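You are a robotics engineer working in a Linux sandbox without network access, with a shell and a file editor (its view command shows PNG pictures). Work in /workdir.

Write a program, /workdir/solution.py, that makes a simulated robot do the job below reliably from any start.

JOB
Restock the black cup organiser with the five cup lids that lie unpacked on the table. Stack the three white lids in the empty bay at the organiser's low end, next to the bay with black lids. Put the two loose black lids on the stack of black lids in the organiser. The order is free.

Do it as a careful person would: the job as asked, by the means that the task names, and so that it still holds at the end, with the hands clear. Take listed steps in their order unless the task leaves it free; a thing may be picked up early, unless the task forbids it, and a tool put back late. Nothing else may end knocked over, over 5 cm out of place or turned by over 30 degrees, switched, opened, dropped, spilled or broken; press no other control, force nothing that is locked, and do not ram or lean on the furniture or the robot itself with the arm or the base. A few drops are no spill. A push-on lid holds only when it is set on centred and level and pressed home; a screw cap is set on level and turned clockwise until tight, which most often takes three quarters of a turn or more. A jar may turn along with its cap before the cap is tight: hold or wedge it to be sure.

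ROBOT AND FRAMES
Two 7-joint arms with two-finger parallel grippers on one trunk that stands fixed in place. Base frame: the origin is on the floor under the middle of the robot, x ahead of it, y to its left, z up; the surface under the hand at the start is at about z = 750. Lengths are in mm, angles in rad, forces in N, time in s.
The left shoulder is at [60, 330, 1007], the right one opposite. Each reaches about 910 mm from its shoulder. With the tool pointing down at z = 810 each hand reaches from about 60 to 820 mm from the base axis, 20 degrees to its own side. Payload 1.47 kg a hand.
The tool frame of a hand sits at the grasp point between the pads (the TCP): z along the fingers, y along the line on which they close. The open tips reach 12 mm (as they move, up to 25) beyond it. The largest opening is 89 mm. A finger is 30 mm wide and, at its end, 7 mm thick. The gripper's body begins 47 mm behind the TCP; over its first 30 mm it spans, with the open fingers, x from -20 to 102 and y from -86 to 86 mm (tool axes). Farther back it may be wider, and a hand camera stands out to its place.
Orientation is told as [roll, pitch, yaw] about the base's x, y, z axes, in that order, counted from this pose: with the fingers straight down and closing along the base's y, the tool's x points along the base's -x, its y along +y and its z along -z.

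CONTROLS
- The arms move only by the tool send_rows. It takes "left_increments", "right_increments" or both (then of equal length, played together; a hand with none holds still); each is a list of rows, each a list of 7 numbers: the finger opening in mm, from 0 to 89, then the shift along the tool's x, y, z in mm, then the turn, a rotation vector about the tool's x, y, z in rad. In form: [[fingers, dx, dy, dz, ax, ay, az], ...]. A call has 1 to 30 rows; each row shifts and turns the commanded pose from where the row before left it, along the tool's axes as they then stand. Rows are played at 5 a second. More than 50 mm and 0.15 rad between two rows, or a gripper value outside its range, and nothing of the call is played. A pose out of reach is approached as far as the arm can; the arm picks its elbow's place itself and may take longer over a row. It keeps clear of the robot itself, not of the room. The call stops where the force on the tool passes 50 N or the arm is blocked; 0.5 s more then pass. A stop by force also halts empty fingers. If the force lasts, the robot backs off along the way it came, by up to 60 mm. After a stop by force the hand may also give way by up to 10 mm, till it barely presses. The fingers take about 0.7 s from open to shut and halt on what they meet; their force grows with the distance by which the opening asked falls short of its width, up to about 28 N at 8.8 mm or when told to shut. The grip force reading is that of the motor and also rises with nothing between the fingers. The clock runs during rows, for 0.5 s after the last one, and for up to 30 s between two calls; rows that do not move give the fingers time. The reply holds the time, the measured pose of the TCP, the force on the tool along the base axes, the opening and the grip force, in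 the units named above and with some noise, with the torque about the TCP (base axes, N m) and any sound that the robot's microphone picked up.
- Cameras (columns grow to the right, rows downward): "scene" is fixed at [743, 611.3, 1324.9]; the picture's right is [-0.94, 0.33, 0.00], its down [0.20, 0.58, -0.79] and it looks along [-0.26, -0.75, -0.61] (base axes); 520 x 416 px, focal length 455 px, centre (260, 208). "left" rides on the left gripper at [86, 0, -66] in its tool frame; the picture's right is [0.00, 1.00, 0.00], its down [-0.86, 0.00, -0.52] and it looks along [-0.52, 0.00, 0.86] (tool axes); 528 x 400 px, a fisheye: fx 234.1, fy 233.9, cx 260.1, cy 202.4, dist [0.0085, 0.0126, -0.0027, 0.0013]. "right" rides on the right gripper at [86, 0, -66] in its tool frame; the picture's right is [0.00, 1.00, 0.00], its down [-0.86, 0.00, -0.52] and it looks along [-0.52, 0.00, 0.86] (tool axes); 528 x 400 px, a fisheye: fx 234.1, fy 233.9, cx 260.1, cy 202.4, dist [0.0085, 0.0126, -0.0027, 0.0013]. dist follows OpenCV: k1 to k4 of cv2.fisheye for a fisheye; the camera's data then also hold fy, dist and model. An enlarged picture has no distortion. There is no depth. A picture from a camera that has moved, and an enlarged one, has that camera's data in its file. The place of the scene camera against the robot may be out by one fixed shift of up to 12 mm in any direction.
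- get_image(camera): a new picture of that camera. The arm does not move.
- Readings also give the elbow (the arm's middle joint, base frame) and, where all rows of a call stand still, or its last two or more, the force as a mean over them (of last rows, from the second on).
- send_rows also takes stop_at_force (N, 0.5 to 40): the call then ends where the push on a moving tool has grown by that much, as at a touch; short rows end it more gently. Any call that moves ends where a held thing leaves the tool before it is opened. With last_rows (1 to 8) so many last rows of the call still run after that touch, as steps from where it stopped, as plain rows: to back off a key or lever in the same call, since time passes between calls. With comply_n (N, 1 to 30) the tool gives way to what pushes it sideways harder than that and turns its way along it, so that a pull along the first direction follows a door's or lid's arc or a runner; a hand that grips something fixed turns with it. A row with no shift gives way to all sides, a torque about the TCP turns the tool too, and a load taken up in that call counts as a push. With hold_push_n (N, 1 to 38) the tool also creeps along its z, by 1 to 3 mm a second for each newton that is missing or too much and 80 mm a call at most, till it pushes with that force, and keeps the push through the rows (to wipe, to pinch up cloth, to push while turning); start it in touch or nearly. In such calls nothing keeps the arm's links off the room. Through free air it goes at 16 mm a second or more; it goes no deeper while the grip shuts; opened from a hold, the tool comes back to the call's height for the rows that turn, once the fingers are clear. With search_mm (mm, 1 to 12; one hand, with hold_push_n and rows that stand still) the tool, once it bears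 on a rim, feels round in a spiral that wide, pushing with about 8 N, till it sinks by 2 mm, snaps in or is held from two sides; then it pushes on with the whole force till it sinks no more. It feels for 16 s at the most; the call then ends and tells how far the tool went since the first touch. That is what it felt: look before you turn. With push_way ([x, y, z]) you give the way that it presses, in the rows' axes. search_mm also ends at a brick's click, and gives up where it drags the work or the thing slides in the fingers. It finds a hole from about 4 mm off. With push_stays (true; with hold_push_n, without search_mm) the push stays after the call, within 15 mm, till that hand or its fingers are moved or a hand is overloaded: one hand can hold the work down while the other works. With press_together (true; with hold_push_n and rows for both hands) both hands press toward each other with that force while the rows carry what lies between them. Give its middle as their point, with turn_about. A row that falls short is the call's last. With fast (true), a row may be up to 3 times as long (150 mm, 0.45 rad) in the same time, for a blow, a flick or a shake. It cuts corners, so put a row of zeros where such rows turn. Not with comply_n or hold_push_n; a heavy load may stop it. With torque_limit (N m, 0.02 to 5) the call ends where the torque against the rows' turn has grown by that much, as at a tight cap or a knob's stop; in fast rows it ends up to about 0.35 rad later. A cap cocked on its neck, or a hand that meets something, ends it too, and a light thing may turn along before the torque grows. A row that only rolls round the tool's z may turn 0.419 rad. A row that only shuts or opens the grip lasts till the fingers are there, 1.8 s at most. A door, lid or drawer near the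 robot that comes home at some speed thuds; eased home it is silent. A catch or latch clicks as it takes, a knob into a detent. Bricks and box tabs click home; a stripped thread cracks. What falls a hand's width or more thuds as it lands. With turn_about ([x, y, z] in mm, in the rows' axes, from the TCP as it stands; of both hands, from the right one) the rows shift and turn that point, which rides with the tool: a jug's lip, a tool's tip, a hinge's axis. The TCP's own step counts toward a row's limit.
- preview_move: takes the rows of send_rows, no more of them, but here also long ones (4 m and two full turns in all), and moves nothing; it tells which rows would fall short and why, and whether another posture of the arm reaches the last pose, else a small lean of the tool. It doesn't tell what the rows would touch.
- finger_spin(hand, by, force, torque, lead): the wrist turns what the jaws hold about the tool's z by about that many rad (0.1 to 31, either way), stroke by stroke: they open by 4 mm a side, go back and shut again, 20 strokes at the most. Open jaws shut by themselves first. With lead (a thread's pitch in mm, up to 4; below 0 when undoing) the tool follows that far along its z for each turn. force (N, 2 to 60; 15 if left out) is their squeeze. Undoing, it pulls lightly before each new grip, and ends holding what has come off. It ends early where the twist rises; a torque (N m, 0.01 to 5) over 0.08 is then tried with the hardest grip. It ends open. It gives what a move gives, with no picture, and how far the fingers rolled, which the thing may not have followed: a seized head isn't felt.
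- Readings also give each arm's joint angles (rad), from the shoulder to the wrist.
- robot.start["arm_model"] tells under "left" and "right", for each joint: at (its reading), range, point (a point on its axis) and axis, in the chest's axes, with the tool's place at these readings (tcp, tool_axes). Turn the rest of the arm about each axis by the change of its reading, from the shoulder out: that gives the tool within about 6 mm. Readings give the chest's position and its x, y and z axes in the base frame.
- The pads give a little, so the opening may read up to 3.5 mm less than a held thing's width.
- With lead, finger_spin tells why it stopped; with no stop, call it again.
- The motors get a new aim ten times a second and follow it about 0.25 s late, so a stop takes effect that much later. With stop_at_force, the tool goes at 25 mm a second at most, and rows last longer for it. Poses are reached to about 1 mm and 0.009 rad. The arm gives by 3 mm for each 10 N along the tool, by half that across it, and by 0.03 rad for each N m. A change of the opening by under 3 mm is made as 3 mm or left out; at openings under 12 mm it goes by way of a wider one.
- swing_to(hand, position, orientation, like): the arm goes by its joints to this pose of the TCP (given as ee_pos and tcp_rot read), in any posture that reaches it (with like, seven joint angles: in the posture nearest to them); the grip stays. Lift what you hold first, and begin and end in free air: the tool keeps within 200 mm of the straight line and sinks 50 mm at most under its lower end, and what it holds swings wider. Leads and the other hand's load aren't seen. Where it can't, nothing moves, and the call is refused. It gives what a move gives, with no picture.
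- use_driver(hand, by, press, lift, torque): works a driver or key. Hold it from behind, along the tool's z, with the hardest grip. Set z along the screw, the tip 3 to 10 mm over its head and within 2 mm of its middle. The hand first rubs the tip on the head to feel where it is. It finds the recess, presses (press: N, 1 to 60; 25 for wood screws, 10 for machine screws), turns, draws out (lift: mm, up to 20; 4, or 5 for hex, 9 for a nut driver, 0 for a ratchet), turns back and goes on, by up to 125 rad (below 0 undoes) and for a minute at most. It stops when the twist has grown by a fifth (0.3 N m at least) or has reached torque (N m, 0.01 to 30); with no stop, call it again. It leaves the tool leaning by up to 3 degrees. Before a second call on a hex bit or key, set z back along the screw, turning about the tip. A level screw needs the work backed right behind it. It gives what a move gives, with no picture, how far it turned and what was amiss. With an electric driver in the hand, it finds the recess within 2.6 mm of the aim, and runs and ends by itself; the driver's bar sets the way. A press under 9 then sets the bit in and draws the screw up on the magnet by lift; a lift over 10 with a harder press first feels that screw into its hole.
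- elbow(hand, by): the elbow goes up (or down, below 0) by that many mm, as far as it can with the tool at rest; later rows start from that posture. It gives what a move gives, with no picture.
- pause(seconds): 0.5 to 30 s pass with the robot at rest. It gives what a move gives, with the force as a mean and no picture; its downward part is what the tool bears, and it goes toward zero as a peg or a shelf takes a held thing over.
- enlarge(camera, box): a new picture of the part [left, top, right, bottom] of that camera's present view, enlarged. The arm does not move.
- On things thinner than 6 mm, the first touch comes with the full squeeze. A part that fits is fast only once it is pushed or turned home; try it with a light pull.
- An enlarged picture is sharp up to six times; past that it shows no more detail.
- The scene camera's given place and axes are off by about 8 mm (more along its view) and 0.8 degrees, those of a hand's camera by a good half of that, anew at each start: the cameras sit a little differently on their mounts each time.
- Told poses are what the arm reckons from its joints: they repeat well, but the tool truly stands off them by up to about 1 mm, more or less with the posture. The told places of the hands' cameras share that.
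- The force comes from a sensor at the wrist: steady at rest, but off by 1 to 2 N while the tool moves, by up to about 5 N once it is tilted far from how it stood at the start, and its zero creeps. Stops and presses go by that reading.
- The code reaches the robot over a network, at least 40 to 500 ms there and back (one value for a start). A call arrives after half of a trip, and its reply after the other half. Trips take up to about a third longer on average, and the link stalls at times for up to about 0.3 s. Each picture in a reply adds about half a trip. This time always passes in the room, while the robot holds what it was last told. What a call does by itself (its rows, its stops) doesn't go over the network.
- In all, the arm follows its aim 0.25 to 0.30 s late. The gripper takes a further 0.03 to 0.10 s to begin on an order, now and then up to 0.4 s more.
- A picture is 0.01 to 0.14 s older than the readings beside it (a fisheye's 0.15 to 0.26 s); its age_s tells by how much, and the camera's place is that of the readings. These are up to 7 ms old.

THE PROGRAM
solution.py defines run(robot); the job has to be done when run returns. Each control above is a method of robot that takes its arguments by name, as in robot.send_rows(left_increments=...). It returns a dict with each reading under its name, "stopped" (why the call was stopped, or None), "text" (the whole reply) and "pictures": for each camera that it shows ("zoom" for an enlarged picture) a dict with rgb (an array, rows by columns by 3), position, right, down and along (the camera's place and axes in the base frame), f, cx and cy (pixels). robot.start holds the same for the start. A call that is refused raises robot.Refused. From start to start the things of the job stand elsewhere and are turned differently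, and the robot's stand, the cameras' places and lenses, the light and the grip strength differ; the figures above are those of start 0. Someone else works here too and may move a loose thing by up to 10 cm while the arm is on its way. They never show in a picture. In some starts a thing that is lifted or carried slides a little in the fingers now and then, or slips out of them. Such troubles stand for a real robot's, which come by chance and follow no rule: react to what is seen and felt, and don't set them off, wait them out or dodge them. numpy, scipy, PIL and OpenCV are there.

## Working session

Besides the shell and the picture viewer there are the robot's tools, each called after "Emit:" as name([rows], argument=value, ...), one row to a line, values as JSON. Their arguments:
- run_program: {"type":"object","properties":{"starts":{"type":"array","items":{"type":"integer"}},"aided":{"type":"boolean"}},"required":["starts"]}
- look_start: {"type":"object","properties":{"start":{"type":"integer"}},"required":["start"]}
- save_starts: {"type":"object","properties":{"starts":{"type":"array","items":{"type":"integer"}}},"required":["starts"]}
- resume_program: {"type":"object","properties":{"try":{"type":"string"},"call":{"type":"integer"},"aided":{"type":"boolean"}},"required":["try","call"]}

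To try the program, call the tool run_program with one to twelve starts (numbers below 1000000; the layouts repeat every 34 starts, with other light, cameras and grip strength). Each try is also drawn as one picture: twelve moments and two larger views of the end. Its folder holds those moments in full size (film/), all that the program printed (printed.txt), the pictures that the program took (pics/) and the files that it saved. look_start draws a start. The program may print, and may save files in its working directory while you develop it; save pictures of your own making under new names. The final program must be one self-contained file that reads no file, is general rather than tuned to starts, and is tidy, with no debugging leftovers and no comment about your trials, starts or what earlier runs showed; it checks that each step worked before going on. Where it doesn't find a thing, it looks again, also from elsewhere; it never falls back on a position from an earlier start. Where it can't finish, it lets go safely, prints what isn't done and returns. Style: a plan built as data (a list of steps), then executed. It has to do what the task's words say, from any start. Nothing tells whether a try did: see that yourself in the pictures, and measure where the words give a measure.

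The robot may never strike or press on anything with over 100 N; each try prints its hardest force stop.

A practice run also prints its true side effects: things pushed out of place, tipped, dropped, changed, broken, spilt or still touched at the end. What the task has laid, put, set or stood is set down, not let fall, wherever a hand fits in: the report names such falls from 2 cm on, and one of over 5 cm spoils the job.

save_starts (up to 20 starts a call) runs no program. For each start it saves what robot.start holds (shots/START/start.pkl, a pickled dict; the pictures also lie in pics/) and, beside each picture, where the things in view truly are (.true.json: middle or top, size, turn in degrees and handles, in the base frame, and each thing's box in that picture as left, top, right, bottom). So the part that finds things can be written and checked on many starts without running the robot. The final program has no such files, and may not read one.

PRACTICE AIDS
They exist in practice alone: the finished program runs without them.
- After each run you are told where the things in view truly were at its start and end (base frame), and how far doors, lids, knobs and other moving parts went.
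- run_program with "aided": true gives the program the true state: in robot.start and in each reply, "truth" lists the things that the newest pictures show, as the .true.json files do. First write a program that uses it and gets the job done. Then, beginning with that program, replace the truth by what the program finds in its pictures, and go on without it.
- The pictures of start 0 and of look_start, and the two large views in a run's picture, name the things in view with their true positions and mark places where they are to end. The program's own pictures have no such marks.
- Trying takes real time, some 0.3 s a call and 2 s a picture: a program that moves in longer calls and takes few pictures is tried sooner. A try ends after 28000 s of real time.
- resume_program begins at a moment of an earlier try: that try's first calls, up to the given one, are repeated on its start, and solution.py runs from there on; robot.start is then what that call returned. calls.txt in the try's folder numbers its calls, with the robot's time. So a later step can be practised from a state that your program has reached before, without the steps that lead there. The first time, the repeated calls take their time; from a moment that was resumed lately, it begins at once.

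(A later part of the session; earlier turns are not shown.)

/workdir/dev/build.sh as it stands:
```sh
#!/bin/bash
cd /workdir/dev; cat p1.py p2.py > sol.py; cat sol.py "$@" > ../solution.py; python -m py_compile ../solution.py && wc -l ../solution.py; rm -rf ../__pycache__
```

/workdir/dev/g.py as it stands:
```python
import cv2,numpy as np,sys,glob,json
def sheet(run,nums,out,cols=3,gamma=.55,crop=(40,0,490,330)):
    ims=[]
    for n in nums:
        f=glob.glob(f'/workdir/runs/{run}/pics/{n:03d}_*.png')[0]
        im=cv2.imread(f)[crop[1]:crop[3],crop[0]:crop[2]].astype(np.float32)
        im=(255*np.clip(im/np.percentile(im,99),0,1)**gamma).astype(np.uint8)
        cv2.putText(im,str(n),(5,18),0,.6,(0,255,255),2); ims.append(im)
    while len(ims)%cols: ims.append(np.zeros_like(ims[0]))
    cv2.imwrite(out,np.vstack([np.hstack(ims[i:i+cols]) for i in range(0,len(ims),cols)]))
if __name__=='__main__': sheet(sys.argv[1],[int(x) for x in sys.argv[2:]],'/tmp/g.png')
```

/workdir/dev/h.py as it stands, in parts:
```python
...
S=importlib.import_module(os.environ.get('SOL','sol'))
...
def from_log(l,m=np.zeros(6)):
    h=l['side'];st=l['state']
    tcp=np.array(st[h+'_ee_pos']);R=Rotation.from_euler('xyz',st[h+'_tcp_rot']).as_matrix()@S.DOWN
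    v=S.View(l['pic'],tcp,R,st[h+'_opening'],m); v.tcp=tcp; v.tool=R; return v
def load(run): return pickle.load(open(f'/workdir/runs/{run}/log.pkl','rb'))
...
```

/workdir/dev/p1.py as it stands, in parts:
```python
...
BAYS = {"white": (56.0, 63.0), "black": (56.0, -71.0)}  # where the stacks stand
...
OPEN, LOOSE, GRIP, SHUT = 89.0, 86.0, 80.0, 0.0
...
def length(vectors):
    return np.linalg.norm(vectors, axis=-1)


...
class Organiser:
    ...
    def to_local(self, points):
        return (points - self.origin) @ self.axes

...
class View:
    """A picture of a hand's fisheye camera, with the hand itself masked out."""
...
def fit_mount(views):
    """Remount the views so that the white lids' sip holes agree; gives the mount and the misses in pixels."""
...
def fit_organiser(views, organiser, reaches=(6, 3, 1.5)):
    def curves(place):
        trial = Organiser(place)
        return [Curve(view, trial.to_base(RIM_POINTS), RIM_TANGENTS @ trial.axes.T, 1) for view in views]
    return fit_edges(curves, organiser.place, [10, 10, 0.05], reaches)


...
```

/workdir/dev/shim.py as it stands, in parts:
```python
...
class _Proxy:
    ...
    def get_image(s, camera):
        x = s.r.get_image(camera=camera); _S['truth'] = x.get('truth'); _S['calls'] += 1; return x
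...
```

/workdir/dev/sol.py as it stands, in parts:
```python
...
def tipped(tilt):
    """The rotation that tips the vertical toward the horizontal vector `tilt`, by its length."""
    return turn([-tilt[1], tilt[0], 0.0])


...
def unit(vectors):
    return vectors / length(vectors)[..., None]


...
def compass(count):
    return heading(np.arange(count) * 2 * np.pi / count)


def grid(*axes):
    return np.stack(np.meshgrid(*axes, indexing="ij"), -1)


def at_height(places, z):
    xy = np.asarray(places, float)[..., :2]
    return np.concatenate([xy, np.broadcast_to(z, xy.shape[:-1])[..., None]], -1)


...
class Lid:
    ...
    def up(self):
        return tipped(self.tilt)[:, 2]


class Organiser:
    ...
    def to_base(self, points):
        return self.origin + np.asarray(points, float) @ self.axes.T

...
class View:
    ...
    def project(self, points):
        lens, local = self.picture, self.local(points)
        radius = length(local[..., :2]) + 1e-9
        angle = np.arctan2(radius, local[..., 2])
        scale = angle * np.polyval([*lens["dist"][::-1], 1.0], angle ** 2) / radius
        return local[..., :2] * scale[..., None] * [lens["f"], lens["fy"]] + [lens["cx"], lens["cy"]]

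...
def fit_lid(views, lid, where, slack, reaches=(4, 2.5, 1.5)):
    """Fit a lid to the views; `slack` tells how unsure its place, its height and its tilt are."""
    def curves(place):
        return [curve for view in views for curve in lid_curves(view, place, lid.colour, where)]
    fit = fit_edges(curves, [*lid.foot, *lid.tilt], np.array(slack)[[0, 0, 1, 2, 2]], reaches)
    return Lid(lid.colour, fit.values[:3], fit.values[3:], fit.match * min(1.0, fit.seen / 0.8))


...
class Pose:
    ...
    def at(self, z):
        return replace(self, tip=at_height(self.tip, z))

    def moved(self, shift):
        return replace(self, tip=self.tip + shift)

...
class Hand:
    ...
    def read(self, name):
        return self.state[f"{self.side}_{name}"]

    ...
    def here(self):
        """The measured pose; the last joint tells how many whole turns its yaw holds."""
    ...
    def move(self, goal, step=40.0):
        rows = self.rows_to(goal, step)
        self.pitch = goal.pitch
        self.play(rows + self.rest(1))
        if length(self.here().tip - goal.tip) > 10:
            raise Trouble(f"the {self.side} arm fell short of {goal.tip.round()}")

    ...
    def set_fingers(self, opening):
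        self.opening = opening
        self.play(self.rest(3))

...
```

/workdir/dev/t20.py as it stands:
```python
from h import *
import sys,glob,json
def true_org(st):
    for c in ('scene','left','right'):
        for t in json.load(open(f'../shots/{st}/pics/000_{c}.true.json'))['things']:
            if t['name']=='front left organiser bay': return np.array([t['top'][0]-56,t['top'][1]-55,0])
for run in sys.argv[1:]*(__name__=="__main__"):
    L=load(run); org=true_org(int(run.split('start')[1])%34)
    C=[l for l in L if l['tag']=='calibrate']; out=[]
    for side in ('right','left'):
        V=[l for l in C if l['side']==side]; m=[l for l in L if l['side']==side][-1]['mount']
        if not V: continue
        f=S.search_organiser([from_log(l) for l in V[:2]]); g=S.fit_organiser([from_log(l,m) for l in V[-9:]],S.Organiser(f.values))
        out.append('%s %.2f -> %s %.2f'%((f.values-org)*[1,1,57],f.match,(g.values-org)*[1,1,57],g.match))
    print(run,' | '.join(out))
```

View /tmp/g.png

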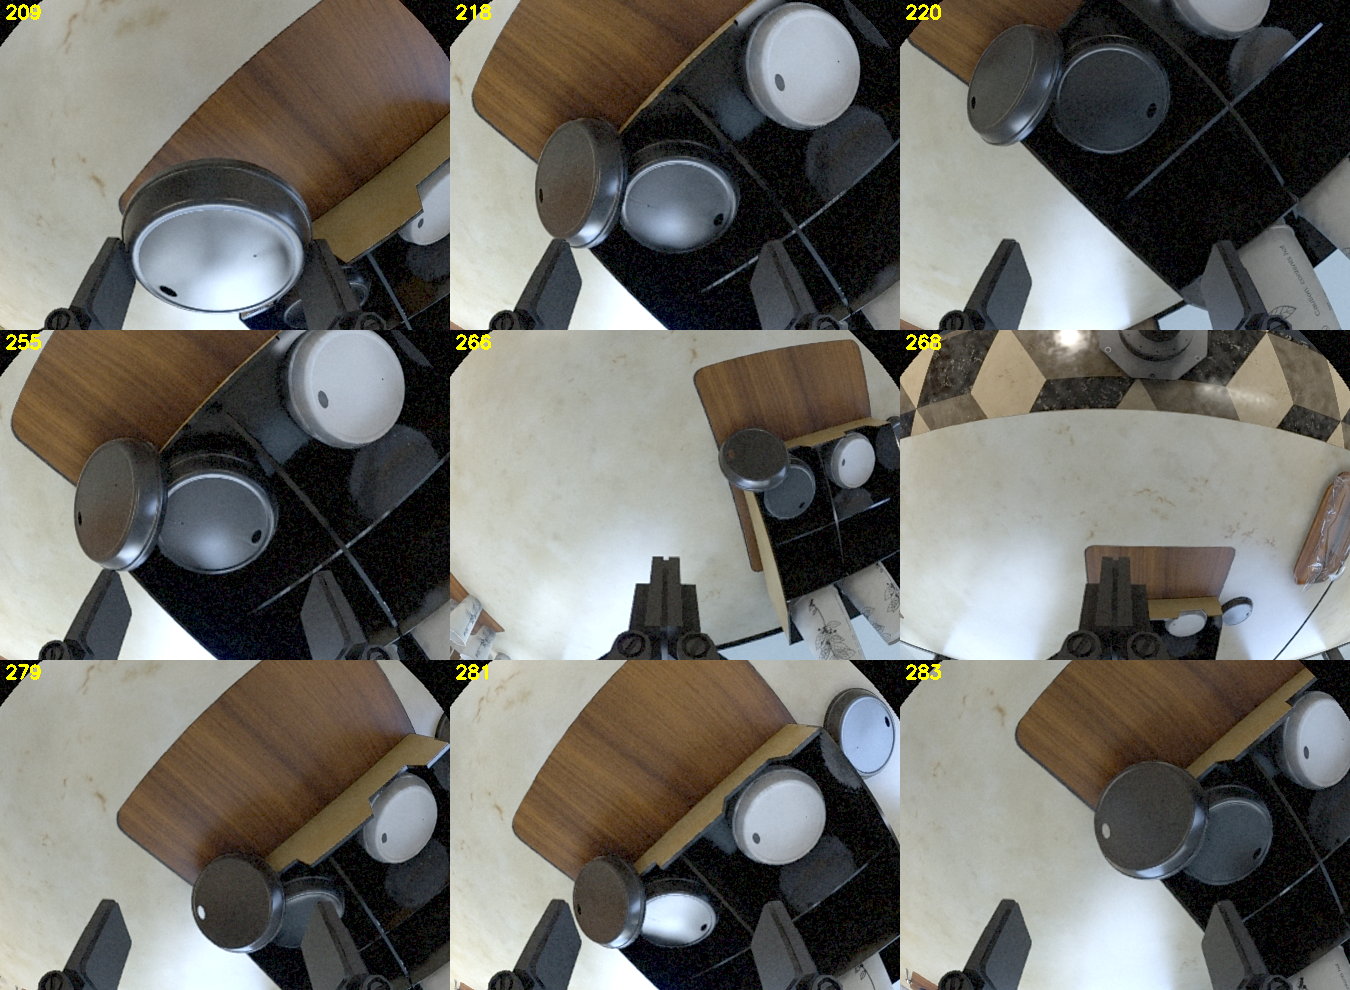

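```bash
cd /workdir/runs; for r in 032_start111 032_start105; do cd $r; python - <<'E'
import json,glob,numpy as np
calls=[l.split() for l in open('calls.txt')]
gi=[c for c in calls if c[3]=='get_image']
js=sorted(glob.glob('pics/*.json'))[3:]
for j,c in list(zip(js,gi))[18:75]:
    d=json.load(open(j)); print(j[5:10],'#'+c[0],c[1],*np.round(d['position']).astype(int).tolist(),end='; ')
print('\n')
E
cd ..; done; cat 032_start111/printed.txt
```

```text
060_l #48 93.7 567 -32 905; 063_l #50 95.8 616 1 964; 068_l #54 102.5 322 -69 905; 070_l #56 104.7 321 -68 845; 081_l #65 117.3 432 -33 892; 091_l #73 128.0 568 -33 904; 093_l #75 130.0 617 2 965; 103_l #83 146.0 406 89 905; 105_l #85 148.2 406 89 845; 112_l #91 157.1 430 -31 892; 127_l #104 178.2 568 -33 906; 129_l #106 180.3 617 1 965; 139_l #114 196.8 246 -244 905; 141_l #116 198.9 245 -243 845; 150_l #124 211.2 427 -27 892; 168_l #140 235.6 569 -32 906; 170_l #142 237.6 616 2 964; 182_r #152 261.9 584 -51 933; 184_r #154 263.8 628 -92 974; 194_r #163 280.2 532 -195 915; 197_r #165 282.3 532 -196 855; 206_r #174 295.2 449 -51 901; 221_r #187 315.0 585 -50 935; 223_r #189 316.8 627 -93 974; 234_l #199 342.2 683 236 915; 236_l #201 344.3 683 236 854; 258_r #221 386.8 424 -75 914; 260_r #223 389.0 423 -73 855; 267_r #229 398.1 446 -170 906; 284_r #245 428.4 585 -51 934; 286_r #247 430.2 626 -92 975; 299_l #259 455.3 568 -33 904; 301_l #261 457.3 618 2 965; 

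060_l #47 103.7 620 15 904; 063_l #49 106.3 668 50 964; 069_l #54 115.3 484 163 905; 072_l #56 118.0 484 164 845; 083_l #65 132.8 482 16 892; 100_l #79 159.5 618 15 905; 102_l #81 162.2 667 50 964; 112_l #89 179.9 318 -4 902; 114_l #91 182.9 319 -4 842; 125_l #100 197.8 478 18 888; 135_l #109 211.8 619 15 905; 137_l #111 214.3 666 51 964; 146_l #119 232.8 590 227 1079; 149_l #121 236.7 334 130 1081; 152_r #124 244.4 590 -227 1080; 154_r #126 248.5 332 -132 1079; 160_l #131 259.6 503 16 940; 162_l #133 262.0 551 76 949; 164_l #135 264.9 554 -45 950; 167_l #137 267.6 618 16 939; 188_l #156 318.2 619 16 905; 191_l #158 320.7 666 50 964; 200_l #166 338.8 590 226 1079; 202_l #168 342.8 333 130 1080; 205_r #171 350.2 590 -226 1080; 207_r #173 354.2 333 -132 1079; 213_l #178 365.3 503 16 939; 215_l #180 367.7 552 76 950; 217_l #182 370.2 553 -44 950; 219_l #184 372.7 619 17 940; 227_l #191 396.8 453 34 1079; 229_l #193 401.4 451 348 1079; 232_l #195 405.0 247 252 1080; 234_l #197 409.8 659 287 1076; 237_r #200 417.9 454 -35 1080; 239_r #202 422.5 450 -349 1079; 241_r #204 426.1 247 -253 1079; 244_r #206 430.9 661 -289 1076; 249_l #211 443.1 307 -191 902; 251_l #213 445.8 311 -190 842; 259_l #220 458.4 479 18 887; 276_l #236 488.1 618 15 904; 278_l #238 491.0 668 51 964; 282_l #242 498.0 591 228 1079; 285_l #244 502.1 333 129 1082; 290_l #249 511.4 626 33 901; 292_l #251 514.0 676 65 960; 302_l #260 531.5 510 40 937; 304_l #262 533.9 564 98 947; 306_l #264 536.8 555 -21 947; 308_l #266 539.6 625 34 937; 340_l #296 604.7 626 34 902; 342_l #298 607.2 675 65 960; 351_l #306 625.6 590 227 1079; 353_l #308 629.6 332 131 1080; 356_l #311 635.1 413 -37 904; 358_l #313 638.0 413 -37 845; 

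stack the white lids: the left arm was stopped: stopped in row 4 (left hand): the held thing left the tool; the commanded pose is now the measured one
All five lids are stacked.
```

```bash
cd /workdir/dev; python -c "
import g
g.sheet('032_start111',[81,91,93,112,127,129],'/tmp/g.png',gamma=.8)
g.sheet('032_start105',[135,160,164,188,191,200,213,215,217],'/tmp/g2.png',gamma=.8)"; sed -n 62,76p ../runs/032_start111/calls.txt | tr '\n' ';';  sed -n 135,158p ../runs/032_start105/calls.txt | tr '\n' ';'
```

```text
62 113.8 s send_rows;63 115.4 s send_rows;64 117.0 s send_rows;65 117.3 s get_image;66 118.9 s send_rows;67 120.5 s send_rows;68 121.7 s send_rows;69 123.5 s send_rows;70 125.3 s send_rows;71 126.5 s send_rows;72 127.8 s send_rows;73 128.0 s get_image;74 129.8 s send_rows;75 130.0 s get_image;76 132.5 s send_rows;135 264.9 s get_image;136 267.1 s send_rows;137 267.6 s get_image;138 280.8 s send_rows;139 286.2 s send_rows;140 287.6 s send_rows;141 289.4 s send_rows;142 291.1 s send_rows;143 292.5 s send_rows;144 293.9 s send_rows;145 295.4 s send_rows;146 297.8 s send_rows;147 300.1 s send_rows;148 302.1 s send_rows;149 303.7 s send_rows;150 305.5 s send_rows;151 307.3 s send_rows;152 312.9 s send_rows;153 314.8 s send_rows;154 316.3 s send_rows;155 317.7 s send_rows;156 318.2 s get_image;157 320.2 s send_rows;158 320.7 s get_image;
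```

View /tmp/g.png

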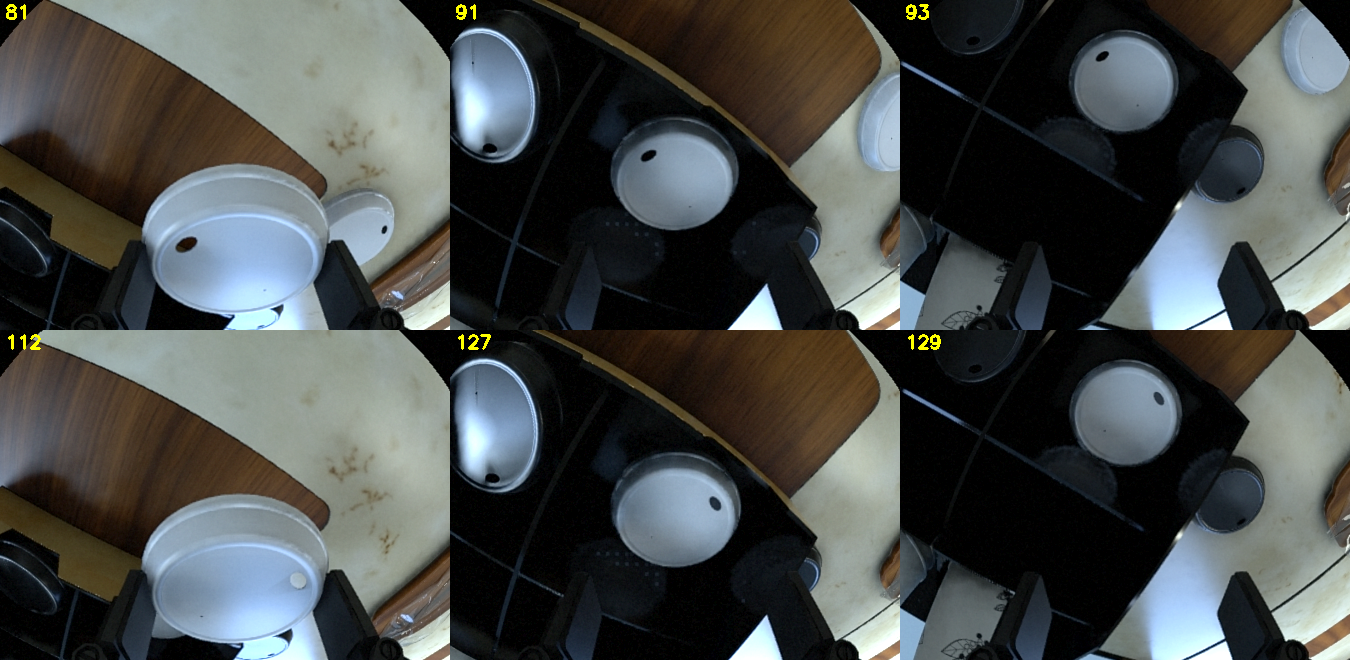

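View /tmp/g2.png

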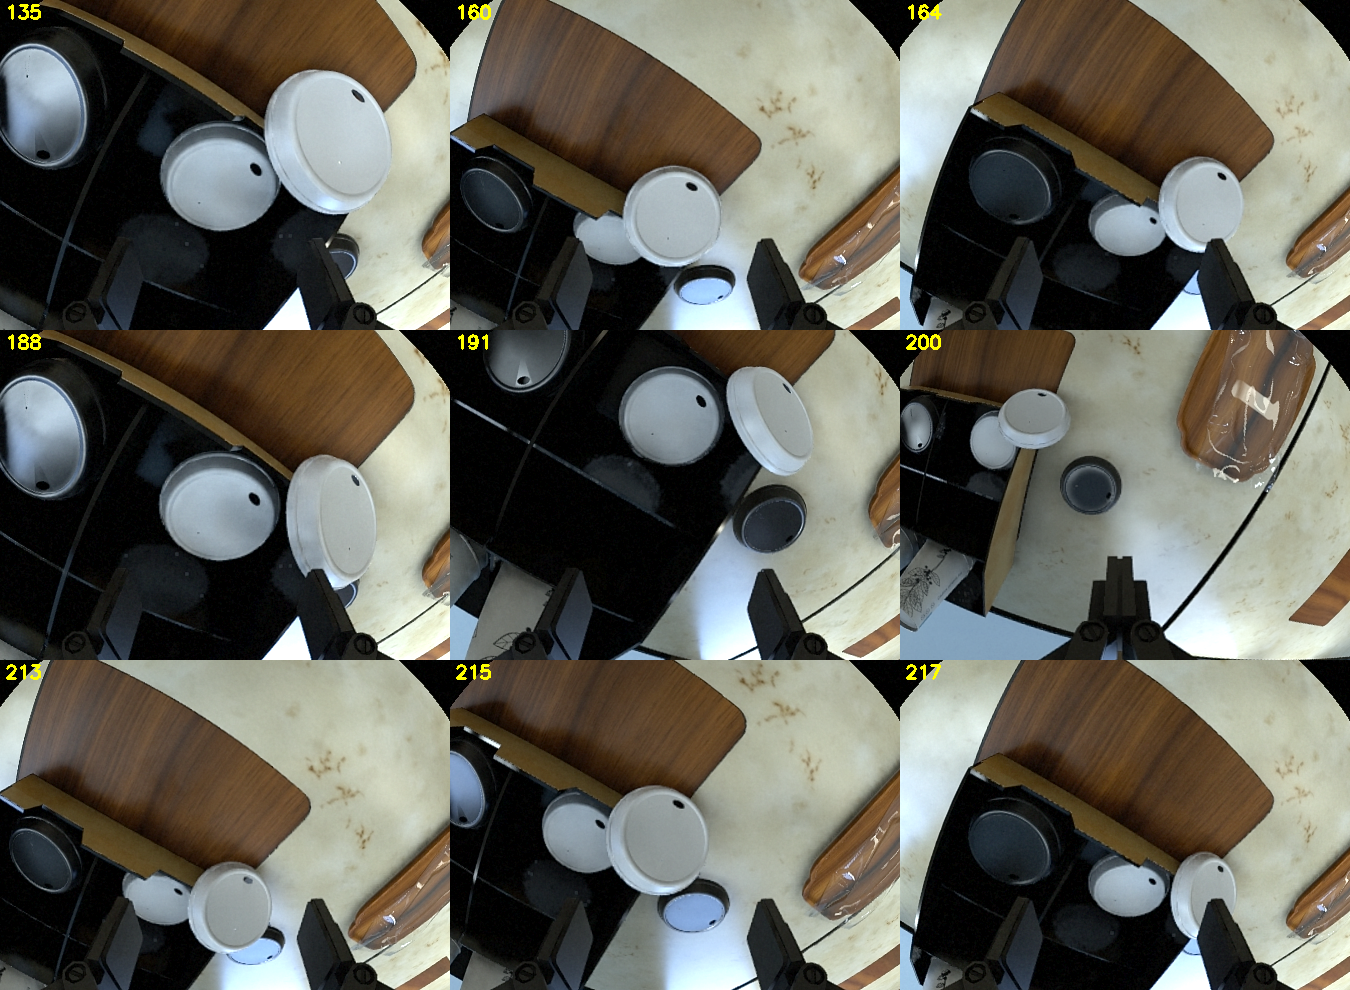

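```bash
cd /workdir/dev; sed -n 176,186p ../runs/032_start100/calls.txt | tr '\n' ';'; sed -n 99,110p ../runs/032_start105/calls.txt | tr '\n' ';'; cat > x5.py <<'E'


def run(robot):
    np.set_printoptions(precision=1, suppress=True)
    side = min(("left", "right"), key=lambda s: abs(robot.start[s + "_ee_pos"][1]))
    hand = Hand(robot, side)
    hand.pitch = 0.04 if side == "right" else 0.14
    print(robot.start.get("stopped"))
    def show(tag):
        r = robot.get_image(camera=side)
        print(tag, hand.here().tip, hand.read("opening"), [(t["centre"], t["tilt"]) for t in r["truth"] if t["name"] == "cup lid" and t["centre"][2] > 785 and t["tilt"] > 3])
    show("slip")
    hand.set_fingers(LOOSE); show("open")
    hand.move(hand.here().at(850)); show("up")
    hand.move(hand.here().moved([-130, 0, 0])); show("back")
E
./build.sh x5.py
```

```text
176 289.1 s send_rows;177 289.3 s get_image;178 290.9 s send_rows;179 292.5 s send_rows;180 293.6 s send_rows;181 295.1 s send_rows;182 296.2 s send_rows;183 298.1 s send_rows;184 299.2 s send_rows;185 299.4 s get_image;186 300.8 s send_rows;99 197.3 s send_rows;100 197.8 s get_image;101 199.7 s send_rows;102 201.5 s send_rows;103 202.9 s send_rows;104 204.9 s send_rows;105 206.3 s send_rows;106 208.4 s send_rows;107 209.8 s send_rows;108 211.2 s send_rows;109 211.8 s get_image;110 213.8 s send_rows;1107 ../solution.py
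```

Emit:
resume_program(try="032_start100", call=178, aided=true)

```text
start 100: the program ran to its end; ended at 297 s after 7 calls; force stops 0; side effects: bag lid black tipped; picture: runs/033_start100/film.png
truly, at the start (base frame, mm): cup lid middle [608.0, 152.0, 758.0], turned 27.0 degrees; front left organiser bay top [746.0, 13.0, 753.0], turned -90.0 degrees; cup lid middle [538.0, 8.0, 758.0], turned 7.0 degrees; cup lid middle [466.0, -170.0, 758.0], turned -23.0 degrees; cup lid middle [707.0, -254.0, 758.0], turned -10.0 degrees; cup lid middle [749.0, 146.0, 758.0], turned 179.0 degrees; cup lid middle [746.0, -113.0, 785.0], turned 30.0 degrees; cup lid middle [746.0, -113.0, 791.0], turned 120.0 degrees; wooden tray middle [528.0, 336.0, 758.0], turned -90.0 degrees; plastic bag middle [530.0, 348.0, 765.0]
truly, at the end (base frame, mm): cup lid middle [753.0, 19.0, 767.0], turned 31.0 degrees; front left organiser bay top [751.0, 10.0, 753.0], turned -89.0 degrees; cup lid middle [753.0, 19.0, 761.0], turned 8.0 degrees; cup lid middle [753.0, 19.0, 773.0], turned -18.0 degrees; cup lid middle [692.0, -153.0, 791.0], turned -23.0 degrees; cup lid middle [749.0, 146.0, 758.0], turned 179.0 degrees; cup lid middle [759.0, -115.0, 785.0], turned 31.0 degrees; cup lid middle [759.0, -115.0, 791.0], turned 121.0 degrees; cup organiser middle [842.0, -43.0, 818.0], turned -89.0 degrees; plastic bag middle [530.0, 348.0, 765.0]; wooden tray middle [528.0, 336.0, 758.0], turned -90.0 degrees; paper cup middle [934.0, -111.0, 876.0], turned -111.0 degrees; paper cup middle [934.0, -111.0, 892.0], turned -156.0 degrees; paper cup middle [934.0, -111.0, 907.0], turned 159.0 degrees; paper cup middle [934.0, -111.0, 923.0], turned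 114.0 degrees; paper cup middle [932.0, -7.0, 860.0], turned -156.0 degrees
stopped in row 4 (right hand): the held thing left the tool; the commanded pose is now the measured one
slip [ 724.1 -112.9  819.6] 79.7 [([692.0, -153.0, 791.0], 48)]
open [ 724.8 -112.9  823.5] 85.8 [([692.0, -153.0, 791.0], 48)]
up [ 724.5 -112.6  849.7] 85.8 [([692.0, -153.0, 791.0], 48)]
back [ 594.4 -112.8  850.1] 85.8 [([692.0, -153.0, 791.0], 48)]
```

Emit:
resume_program(try="032_start105", call=101, aided=true)

```text
start 105: the program ran to its end; ended at 208 s after 7 calls; force stops 0; side effects: bag lid white tipped; picture: runs/034_start105/film.png
truly, at the start (base frame, mm): cup lid middle [560.0, 221.0, 758.0], turned -107.0 degrees; front left organiser bay top [696.0, 63.0, 753.0], turned -90.0 degrees; cup lid middle [401.0, 49.0, 758.0], turned -76.0 degrees; cup lid middle [393.0, -139.0, 758.0], turned 126.0 degrees; cup lid middle [576.0, -305.0, 758.0], turned 173.0 degrees; cup lid middle [719.0, 232.0, 758.0], turned -177.0 degrees; cup lid middle [696.0, -63.0, 785.0], turned 30.0 degrees; cup lid middle [696.0, -63.0, 791.0], turned 120.0 degrees; plastic bag middle [480.0, 398.0, 765.0]; wooden tray middle [478.0, 386.0, 758.0], turned -90.0 degrees
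truly, at the end (base frame, mm): cup lid middle [696.0, 71.0, 761.0], turned -109.0 degrees; front left organiser bay top [696.0, 63.0, 753.0], turned -90.0 degrees; cup lid middle [613.0, 100.0, 785.0], turned -81.0 degrees; cup lid middle [393.0, -139.0, 758.0], turned 126.0 degrees; cup lid middle [576.0, -305.0, 758.0], turned 173.0 degrees; front right organiser bay top [695.0, -63.0, 753.0], turned -90.0 degrees; cup lid middle [719.0, 232.0, 758.0], turned -177.0 degrees; cup lid middle [696.0, -63.0, 779.0], turned -60.0 degrees; cup lid middle [696.0, -63.0, 785.0], turned 30.0 degrees; cup lid middle [696.0, -63.0, 791.0], turned 120.0 degrees; cup organiser middle [785.0, 8.0, 818.0], turned -90.0 degrees; paper cup middle [876.0, 42.0, 892.0], turned 112.0 degrees; paper cup middle [876.0, 42.0, 907.0], turned 67.0 degrees; wooden tray middle [478.0, 386.0, 758.0], turned -90.0 degrees; plastic bag middle [480.0, 398.0, 765.0]; paper cup middle [876.0, -63.0, 892.0], turned -158.0 degrees
stopped in row 3 (left hand): the held thing left the tool; the commanded pose is now the measured one
slip [684.4  69.  822.8] 78.7 []
open [684.1  69.1 822.5] 85.6 []
up [684.2  69.2 851.2] 85.6 []
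back [554.1  69.5 850.3] 85.6 []
```

```bash
cd /workdir/dev; cp sol_v1.py ../solution.py; cat x4.py; cat t21.py; grep -l "  wall i" ../runs/*/log.txt | while read f; do echo $f $(grep -c "  wall i" $f); done
```

```text
_lower = Restocker.lower
_INJ = {0: {'white': {0: (0, -22), 1: (0, -12)}, 'black': {0: (-10, 0)}},
        1: {'white': {1: (0, -22), 2: (3, 6)}, 'black': {1: (-5, 4)}},
        2: {'white': {0: (0, 10), 2: (-3, -16)}, 'black': {0: (-20, 0)}},
        3: {'white': {1: (3, -7), 2: (0, -26)}, 'black': {1: (-14, 0)}}}
def _inj(job, hand, pose, early):
    c = hand.load.colour
    n = WANTED[c] - job.missing(c)
    T = _INJ[_S.setdefault('k', int(hand.robot.start['left_ee_pos'][0] * 10) % 4)][c]
    if early == 8.0 and n in T:
        d = T.pop(n); _say('INJECT', c, n, d)
        hand.move(hand.here().moved([*d, 0])); hand.set_fingers(LOOSE); hand.load = None
        hand.move(hand.here().moved([0, 0, 30])); return
    _lower(job, hand, pose, early)
Restocker.lower = _inj
for _st in PLAN: _st.attempts = min(_st.attempts, 8)
from h import *
import sys,json
from t20 import true_org
class R: pass
r=R(); r.start=pickle.load(open('../shots/0/start.pkl','rb'))
for run in sys.argv[1:]:
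    L=load(run); org=S.Organiser(true_org(int(run.split('start')[1])%34)); i=0; last=None
    j=S.Restocker(r); j.organiser=org
    while i<len(L):
        if L[i]['tag']!='rescue': i+=1; continue
        G=L[i:i+4]; i+=4
        V=[from_log(l,l['mount']) for l in G]
        c='white' if org.to_local(V[0].tcp)[1]>0 else 'black'
        T={tuple(t['centre']):t for l in G for t in l['truth'] if t['name']=='cup lid'}
        T=[t for k,t in T.items() if -60<org.to_local(np.array(k))[0]<110 and abs(org.to_local(np.array(k))[1]-S.BAYS[c][1])<60]
        if not T: continue
        t=max(T,key=lambda t:t['centre'][2]); key=np.array(t['centre'])
        if last is not None and S.length(key-last)<2.5: continue
        last=key
        w,b=S.lid_on_wall(V,org,c),S.top_in_bay(V,org,c)
        e=lambda l:l.foot+8.5*l.up()-key
        best=max(w,b,key=lambda l:l.match); g=j.picking_grip(best,j.hands.values(),S.PITCHES)
        print(run[4:],i-4,c[0],org.to_local(key),t['tilt'],'| wall %.2f'%w.match,e(w),'| bay %.2f'%b.match,e(b),np.array(b.tilt)*57,'| room','%.1f'%S.room(g[1],org,[]) if g else None)
../runs/020_start0/log.txt 2
../runs/021_start8/log.txt 2
../runs/022_start5/log.txt 2
../runs/023_start23/log.txt 2
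../runs/024_start8/log.txt 1
../runs/026_start10/log.txt 10
../runs/026_start14/log.txt 87
../runs/026_start33/log.txt 6
../runs/026_start9/log.txt 11
../runs/027_start12/log.txt 7
../runs/027_start13/log.txt 9
../runs/027_start15/log.txt 2
../runs/028_start16/log.txt 4
../runs/028_start17/log.txt 71
../runs/028_start19/log.txt 13
../runs/028_start21/log.txt 6
../runs/029_start17/log.txt 2
../runs/029_start19/log.txt 3
../runs/029_start20/log.txt 4
../runs/031_start38/log.txt 1
../runs/031_start42/log.txt 1
../runs/031_start66/log.txt 1
```

```bash
cd /workdir/dev; cat >> h.py <<'E'
def from_pics(run,n,opening=86.,m=np.zeros(6)):
    import glob,json
    f=glob.glob(f'/workdir/runs/{run}/pics/{n:03d}_*.json')[0]
    d=json.load(open(f)); d['rgb']=cv2.imread(f[:-4]+'png')[...,::-1].copy()
    C=np.array([[0,1,0],[-.857,0,-.515],[-.515,0,.857]]); W=np.array([d[k] for k in('right','down','along')])
    tool=(np.linalg.inv(C)@W).T; tcp=np.array(d['position'])-tool@[86,0,-66]
    v=S.View(d,tcp,tool,opening,m); v.tcp=tcp; v.tool=tool; v.args=(d,tcp,tool,opening); return v
def pic_numbers(run):
    import glob
    return [(int(os.path.basename(f)[:3]),os.path.basename(f)[4]) for f in sorted(glob.glob(f'/workdir/runs/{run}/pics/*.json'))[3:]]
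E
cat > t25.py <<'E'
from h import *
import glob,sys
from t20 import true_org
def args(l):
    h=l['side'];st=l['state']
    return (l['pic'],np.array(st[h+'_ee_pos']),Rotation.from_euler('xyz',st[h+'_tcp_rot']).as_matrix()@S.DOWN,st[h+'_opening'],l['mount'])
def cases(run):
    L=load(run); org=S.Organiser(true_org(int(run.split('start')[1])%34)); i=0; last=None; out=[]
    while i<len(L):
        if L[i]['tag']!='rescue': i+=1; continue
        G=L[i:i+4]; i+=4
        if len(G)<4 or any(l['tag']!='rescue' for l in G): continue
        V=[from_log(l,l['mount']) for l in G]
        c='white' if org.to_local(V[0].tcp)[1]>0 else 'black'
        T={tuple(t['centre']):t for l in G for t in l['truth'] if t['name']=='cup lid'}
        T=[t for k,t in T.items() if -60<org.to_local(np.array(k))[0]<110 and abs(org.to_local(np.array(k))[1]-S.BAYS[c][1])<90]
        t=max(T,key=lambda t:t['centre'][2]+(t['tilt']>10)*50) if T else dict(centre=[0,0,0],tilt=0); key=np.array(t['centre'])
        if last is not None and S.length(key-last)<2.5: continue
        last=key
        out.append(dict(name=f'{run[1:3]}_{run[9:]}:{i-4}',views=[args(l) for l in G],org=S.fit_organiser(V,org).values,colour=c,centre=key,tilt=t['tilt']))
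    return out
if __name__=='__main__':
    C=[]
    for f in sorted(glob.glob('../runs/0[23]*/log.txt')):
        if '  wall i' in open(f).read(): C+=cases(f.split('/')[2])
    for run,side,c,org,sets in (('032_start100','r','black',(698,-44,0.02),[((279,281,283,285),(692,-153,791),48),((324,326,328,330),(692,-153,791),48)]),
        ('032_start100','r','black',(722,-45,0.07),[((537,539,541,543),(0,0,0),48)]),
        ('032_start105','l','white',(640,8,0),[((160,162,164,167),(613,100,785),40),((213,215,217,219),(0,0,0),45)]),
        ('032_start105','l','white',(648,25,-.05),[((302,304,306,308),(0,0,0),45)])):
        P=[n for n,s in pic_numbers(run)[:18] if s==side]
        V=[from_pics(run,n,89) for n in P]
        for _ in range(2): m,ms=S.fit_mount(V)
        for ns,centre,tilt in sets:
            V=[from_pics(run,n,86,m) for n in ns]; f=S.fit_organiser(V,S.Organiser(org),(20,12,8,5,3,1.5)); print(run,ns,m,f)
            C.append(dict(name=f'{run[1:3]}_{run[9:]}:{ns[0]}',views=[(*v.args,m) for v in V],org=f.values,colour=c,centre=np.array(centre),tilt=tilt))
    pickle.dump(C,open('strays.pkl','wb'))
    for c in C: print(c['name'],c['colour'][0],S.Organiser(c['org']).to_local(c['centre']).round(),c['tilt'],end=' | ')
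E
export OMP_NUM_THREADS=1; time python t25.py
```

```text
032_start100 (279, 281, 283, 285) [-0.  -0.  -0.   2.5  2.6  8.9] Fit(values=array([696.6, -45.1,   0. ]), seen=np.float64(0.6265822784810127), match=np.float64(0.5545408475834775))
032_start100 (324, 326, 328, 330) [-0.  -0.  -0.   2.5  2.6  8.9] Fit(values=array([696.6, -44.7,   0. ]), seen=np.float64(0.625), match=np.float64(0.5577721257215223))
032_start100 (537, 539, 541, 543) [-0.  -0.  -0.   2.5  2.6  8.9] Fit(values=array([727.7, -52. ,   0.1]), seen=np.float64(0.625), match=np.float64(0.6380172990491726))
032_start105 (160, 162, 164, 167) [ 0.  -0.  -0.   0.5  3.4 -3.7] Fit(values=array([640.3,   7.3,  -0. ]), seen=np.float64(0.7278481012658228), match=np.float64(0.7009482106797551))
032_start105 (213, 215, 217, 219) [ 0.  -0.  -0.   0.5  3.4 -3.7] Fit(values=array([640.5,   7.5,  -0. ]), seen=np.float64(0.7262658227848101), match=np.float64(0.7073520468429698))
032_start105 (302, 304, 306, 308) [ 0.  -0.  -0.   0.5  3.4 -3.7] Fit(values=array([649. ,  24.6,  -0.1]), seen=np.float64(0.7468354430379747), match=np.float64(0.7915433530085395))
20_0:2 w [-16.  56. 793.] 55 | 20_0:10 b [-18. -63. 793.] 55 | 21_8:2 w [ 34.  64. 789.] 39 | 21_8:10 b [ 25. -71. 810.] 3 | 22_5:2 w [ 59.  73. 761.] 0 | 22_5:10 b [ 11. -72. 811.] 4 | 23_23:2 w [ 60.  59. 761.] 0 | 23_23:10 b [ 38. -72. 810.] 2 | 24_8:2 w [ 34.  63. 789.] 39 | 26_10:36 w [ 56.  39. 773.] 14 | 26_10:42 w [ 56.  60. 772.] 14 | 26_10:101 w [ 57.  71. 776.] 11 | 26_10:126 b [ 49. -67. 806.] 12 | 26_14:40 w [ 52.  54. 777.] 19 | 26_14:154 w [ 54.  52. 776.] 19 | 26_14:472 w [ 55.  69. 776.] 12 | 26_14:570 b [ 36. -70. 810.] 2 | 26_33:34 w [-20.  95. 788.] 42 | 26_33:45 w [ 58.  58. 770.] 11 | 26_33:61 w [ 58.  40. 776.] 19 | 26_33:117 b [ 42. -72. 813.]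 2 | 26_9:46 w [ 58.  35. 770.] 11 | 26_9:82 w [ 55.  41. 770.] 11 | 26_9:117 b [ 46. -70. 802.] 11 | 26_9:123 b [ 51. -71. 800.] 11 | 27_12:25 w [ 60.  35. 761.] 0 | 27_12:38 w [ 58.  49. 772.] 13 | 27_12:44 w [ 55.  61. 769.] 10 | 27_12:50 w [ 54.  72. 770.] 9 | 27_12:75 b [ 46. -71. 802.] 11 | 27_12:81 b [ 52. -73. 800.] 11 | 27_12:87 b [ 56. -68. 799.] 10 | 27_13:29 w [-27.  84. 785.] 38 | 27_13:50 w [ 57.  41. 773.] 14 | 27_13:56 w [ 59.  69. 771.] 12 | 27_13:67 w [ 58.  75. 778.] 4 | 27_13:121 b [ 52. -63. 806.] 12 | 27_15:66 w [ 50.  52. 776.] 18 | 27_15:84 b [ 37. -71. 810.] 2 | 28_16:30 w [ 55.  38. 773.] 14 | 28_16:36 w [ 56.  63. 772.] 13 | 28_16:54 w [ 60.  72. 776.] 12 | 28_16:79 b [ 50. -66. 806.] 12 | 28_17:45 b [ 48. -71. 802.] 10 | 28_17:51 b [ 52. -69. 800.] 11 | 28_17:57 b [ 60. -68. 791.] 0 | 28_17:63 b [ 53. -70. 791.] 0 | 28_17:75 b [ 55. -73. 785.] 0 | 28_17:81 b [ 54. -72. 779.] 0 | 28_17:87 b [ 54. -75. 767.] 0 | 28_17:93 b [ 56. -73. 767.] 0 | 28_17:261 b [ 53. -72. 767.] 0 | 28_17:309 b [ 56. -73. 767.] 0 | 28_17:351 b [ 56. -69. 767.] 0 | 28_17:393 b [ 55. -73. 767.] 0 | 28_19:35 w [ 55.  52. 776.] 19 | 28_19:53 b [ 36. -71. 810.] 2 | 28_19:61 b [ 56. -78. 800.] 11 | 28_19:67 b [ 54. -73. 800.] 11 | 28_19:81 b [ 55. -69. 797.] 0 | 28_19:87 b [ 55. -69. 791.] 0 | 28_19:97 b [ 55. -69. 779.] 0 | 28_19:118 b [ 55. -69. 785.] 0 | 28_19:155 b [ 58. -69. 791.] 0 | 28_19:165 b [ 58. -70. 779.] 0 | 28_19:186 b [ 59. -69. 785.] 0 | 28_21:30 w [ 55.  58. 770.] 11 | 28_21:54 w [ 55.  39. 776.] 19 | 28_21:60 w [ 54.  60. 777.] 19 | 28_21:85 b [ 43. -68. 806.] 16 | 28_21:91 b [ 50. -69. 806.] 12 | 29_17:42 b [ 47. -72. 802.] 11 | 29_17:48 b [ 53. -71. 800.] 11 | 29_19:40 w [ 54.  44. 776.] 19 | 29_19:46 w [ 53.  62. 777.] 16 | 29_19:66 b [ 38. -71. 810.] 2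 | 29_20:43 w [ 53.  40. 773.] 14 | 29_20:49 w [ 55.  61. 772.] 13 | 29_20:67 w [ 57.  72. 776.] 8 | 29_20:92 b [ 53. -68. 805.] 8 | 31_38:29 w [-22.  67. 791.] 49 | 31_42:50 w [ 47.  64. 789.] 6 | 31_66:35 w [ 40.  56. 795.] 21 | 32_100:279 b [  -7. -108.  791.] 48 | 32_100:324 b [  -6. -108.  791.] 48 | 32_100:537 b [-723.  100.    0.] 48 | 32_105:160 w [-27.  93. 785.] 40 | 32_105:213 w [-641.   -8.    0.] 45 | 32_105:302 w [-646.  -63.    0.] 45 | 
real	0m32.132s
user	0m28.816s
sys	0m2.361s
```

```bash
cd /workdir/dev; cat > t26.py <<'E'
from h import *
from sol import *
import sys
def edge_flow(tones):
    dx, dy = np.gradient(cv2.GaussianBlur(tones, (0, 0), 0.8), axis=(0, 1))
    xx, yy, xy = (cv2.GaussianBlur((a * b).sum(-1), (0, 0), 1.0) for a, b in ((dx, dx), (dy, dy), (dx, dy)))
    return (xx - yy + 2j * xy) / (xx + yy + 1.0)
from scipy.ndimage import gaussian_filter
def coarse(views,organiser,colour,blur=2.5,R=42,H=12,N=40):
    feet=organiser.to_base(grid(np.arange(-48,49,8),BAYS[colour][1]+np.arange(-88,89,8),np.arange(768,825,8)))
    tilts=grid(*[np.arange(-1.2,1.21,.2)]*2)
    scores=np.zeros(tilts.shape[:2]+feet.shape[:3])
    for view in views:
        flow=gaussian_filter(edge_flow(view.tones)*view.clear,blur)
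        for k in zip(*np.nonzero(length(tilts)<1.3)):
            px=view.project(feet[...,None,:]+at_height(R*compass(20),0.)@tipped(tilts[k]).T)
            along=unit(np.roll(px,1,-2)-np.roll(px,-1,-2))@[1,1j]
            col,row=np.moveaxis(np.rint(px).astype(int).clip(0,np.array(flow.shape[::-1])-1),-1,0)
            scores[k]+=(flow[row,col]*along**2).real.mean(-1)
    peaks=np.argwhere((scores==maximum_filter(scores,3))&(scores>0))
    peaks=sorted(peaks,key=lambda p:-scores[tuple(p)])[:N]
    return [(Lid(colour,feet[tuple(p[2:])]-H*tipped(tilts[tuple(p[:2])])[:,2],tilts[tuple(p[:2])]),scores[tuple(p)]/len(views)) for p in peaks]
def one(c):
    V=[View(*a) for a in c['views']]; org=Organiser(c['org']); t0=time.time()
    G=coarse(V,org,c['colour']); t1=time.time(); out=[]
    for l,s in G:
        r={}
        for where in ('air','bay'):
            f=fit_lid(V,fit_lid(V,l,where,(8,10,.15),(8,4,2)),where,(6,8,.1)); r[where]=f
        out.append((l,s,r))
    return c['name'],out,t1-t0,time.time()-t1
if __name__=='__main__':
    from multiprocessing import Pool
    C=pickle.load(open('strays.pkl','rb'))
    keep=[c for c in C if Organiser(c['org']).to_local(c['centre'])[0]<48]+[c for c in C if Organiser(c['org']).to_local(c['centre'])[0]>=48][::4]
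    with Pool(2) as p: R=p.map(one,keep,1)
    pickle.dump([(n,[((l.foot,l.tilt),s,{w:(f.foot,f.tilt,f.match) for w,f in r.items()}) for l,s,r in o],a,b) for n,o,a,b in R],open('/tmp/t26.pkl','wb'))
E
export OMP_NUM_THREADS=1; time python t26.py; cat > t27.py <<'E'
from h import *
from sol import *
C={c['name']:c for c in pickle.load(open('strays.pkl','rb'))}
for n,o,a,b in pickle.load(open('/tmp/t26.pkl','rb')):
    c=C[n]; org=Organiser(c['org']); s='%-11s %s %s %2d t%.0f+%.0f'%(n,c['colour'][0],org.to_local(c['centre']).round(),c['tilt'],a,b)
    for w in ('air','bay'):
        F=[Lid(c['colour'],*r[w]) for _,_,r in o]
        cen=lambda l:l.foot+8.5*l.up()
        ok=[i for i,l in enumerate(F) if org.to_local(l.foot)[0]<50 and l.foot[2]+47.5*np.sin(length(l.tilt))>778]
        if not ok: s+=' | none'; continue
        i=max(ok,key=lambda i:F[i].match); l=F[i]
        first=min(j for j in ok if length(cen(F[j])-cen(l))<2)
        other=max([F[j].match for j in ok if length(cen(F[j])-cen(l))>12],default=0)
        s+=' | %s %.2f(%.2f) #%d e%.0f t%.0f'%(w,l.match,other,first,length(cen(l)-c['centre']),57*length(l.tilt))
    print(s)
E
python t27.py
```

```text
20_0:2      w [-16.  56. 793.] 55 t4+9 | air 0.42(0.42) #2 e56 t56 | bay 0.47(0.47) #1 e75 t58
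20_0:10     b [-18. -63. 793.] 55 t4+10 | air 0.54(0.45) #0 e2 t54 | bay 0.38(0.34) #7 e45 t56
21_8:2      w [ 34.  64. 789.] 39 t4+8 | air 0.47(0.45) #2 e109 t58 | bay 0.55(0.41) #0 e10 t24
21_8:10     b [ 25. -71. 810.]  3 t3+10 | air 0.68(0.50) #0 e0 t1 | bay 0.71(0.50) #0 e1 t2
22_5:10     b [ 11. -72. 811.]  4 t3+9 | air 0.69(0.48) #0 e1 t3 | bay 0.67(0.40) #0 e1 t2
23_23:10    b [ 38. -72. 810.]  2 t4+9 | air 0.72(0.53) #1 e1 t2 | bay 0.77(0.49) #1 e4 t3
24_8:2      w [ 34.  63. 789.] 39 t4+9 | air 0.46(0.45) #5 e55 t66 | bay 0.45(0.41) #0 e9 t23
26_14:570   b [ 36. -70. 810.]  2 t3+9 | air 0.71(0.49) #0 e1 t2 | bay 0.77(0.50) #0 e4 t2
26_33:34    w [-20.  95. 788.] 42 t4+9 | air 0.86(0.46) #0 e1 t41 | bay 0.44(0.43) #1 e8 t25
26_33:117   b [ 42. -72. 813.]  2 t4+9 | air 0.57(0.45) #0 e1 t4 | bay 0.68(0.39) #0 e3 t6
26_9:117    b [ 46. -70. 802.] 11 t4+8 | air 0.58(0.53) #0 e2 t12 | bay 0.79(0.47) #0 e3 t13
27_12:75    b [ 46. -71. 802.] 11 t3+8 | air 0.61(0.60) #4 e107 t54 | bay 0.87(0.56) #0 e2 t13
27_13:29    w [-27.  84. 785.] 38 t3+8 | air 0.49(0.40) #1 e2 t44 | bay 0.47(0.44) #1 e5 t42
27_15:84    b [ 37. -71. 810.]  2 t3+8 | air 0.71(0.60) #0 e1 t1 | bay 0.82(0.54) #0 e3 t2
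28_19:53    b [ 36. -71. 810.]  2 t3+8 | air 0.72(0.63) #0 e1 t2 | bay 0.75(0.54) #0 e3 t2
28_21:85    b [ 43. -68. 806.] 16 t3+8 | air 0.65(0.48) #0 e2 t15 | bay 0.82(0.48) #0 e3 t16
29_17:42    b [ 47. -72. 802.] 11 t4+9 | air 0.65(0.63) #0 e1 t11 | bay 0.82(0.59) #0 e1 t12
29_19:66    b [ 38. -71. 810.]  2 t4+9 | air 0.76(0.64) #0 e1 t2 | bay 0.79(0.56) #0 e1 t2
31_38:29    w [-22.  67. 791.] 49 t4+9 | air 0.36(0.35) #10 e97 t58 | bay 0.37(0.30) #0 e9 t33
31_42:50    w [ 47.  64. 789.]  6 t4+9 | air 0.49(0.47) #2 e118 t57 | bay 0.58(0.37) #0 e8 t7
31_66:35    w [ 40.  56. 795.] 21 t4+9 | air 0.53(0.53) #6 e95 t56 | bay 0.42(0.42) #4 e25 t37
32_100:279  b [  -7. -108.  791.] 48 t4+9 | air 0.45(0.39) #8 e45 t54 | bay 0.44(0.34) #8 e53 t57
32_100:324  b [  -6. -108.  791.] 48 t4+9 | air 0.65(0.46) #0 e10 t53 | bay 0.46(0.42) #4 e52 t57
32_100:537  b [-723.  100.    0.] 48 t4+9 | air 0.70(0.40) #0 e1094 t48 | bay 0.44(0.29) #0 e1093 t48
32_105:160  w [-27.  93. 785.] 40 t4+9 | air 0.58(0.48) #0 e3 t43 | bay 0.51(0.35) #0 e6 t43
32_105:213  w [-641.   -8.    0.] 45 t4+9 | air 0.47(0.47) #4 e985 t66 | bay 0.41(0.41) #2 e1015 t36
32_105:302  w [-646.  -63.    0.] 45 t4+9 | air 0.41(0.38) #14 e1019 t58 | bay 0.35(0.33) #29 e1079 t79
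22_5:2      w [ 59.  73. 761.]  0 t4+9 | air 0.44(0.35) #6 e113 t52 | bay 0.38(0.32) #36 e130 t76
26_10:101   w [ 57.  71. 776.] 11 t4+8 | air 0.47(0.45) #10 e125 t67 | bay 0.30(0.30) #12 e92 t58
26_14:472   w [ 55.  69. 776.] 12 t4+7 | air 0.47(0.45) #2 e107 t66 | bay 0.32(0.32) #6 e80 t67
26_9:82     w [ 55.  41. 770.] 11 t3+9 | air 0.38(0.32) #7 e96 t70 | bay 0.37(0.37) #36 e133 t81
27_12:44    w [ 55.  61. 769.] 10 t3+9 | air 0.55(0.54) #3 e120 t59 | bay 0.40(0.38) #7 e71 t69
27_13:50    w [ 57.  41. 773.] 14 t4+9 | air 0.52(0.50) #2 e134 t55 | bay 0.49(0.37) #1 e21 t15
27_15:66    w [ 50.  52. 776.] 18 t4+9 | air 0.50(0.47) #6 e67 t67 | bay 0.35(0.35) #8 e52 t59
28_16:79    b [ 50. -66. 806.] 12 t4+9 | air 0.46(0.44) #13 e104 t65 | bay 0.45(0.41) #9 e96 t4
28_17:63    b [ 53. -70. 791.]  0 t4+9 | air 0.54(0.49) #1 e116 t55 | bay 0.59(0.41) #1 e111 t59
28_17:93    b [ 56. -73. 767.]  0 t4+9 | air 0.52(0.49) #0 e116 t54 | bay 0.58(0.39) #0 e111 t58
28_17:393   b [ 55. -73. 767.]  0 t4+9 | air 0.48(0.46) #0 e115 t54 | bay 0.52(0.35) #0 e109 t58
28_19:81    b [ 55. -69. 797.]  0 t3+9 | air 0.61(0.54) #6 e114 t54 | bay 0.55(0.44) #6 e116 t57
28_19:155   b [ 58. -69. 791.]  0 t3+8 | air 0.62(0.55) #7 e118 t54 | bay 0.57(0.36) #7 e116 t57
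28_21:54    w [ 55.  39. 776.] 19 t3+9 | air 0.58(0.55) #8 e91 t67 | bay 0.40(0.38) #1 e21 t7
29_19:40    w [ 54.  44. 776.] 19 t3+9 | air 0.48(0.45) #6 e96 t66 | bay 0.30(0.30) #15 e102 t50
29_20:67    w [ 57.  72. 776.]  8 t4+9 | air 0.56(0.46) #1 e117 t57 | bay 0.38(0.35) #14 e122 t47
real	4m29.642s
user	8m30.664s
sys	0m1.203s
```

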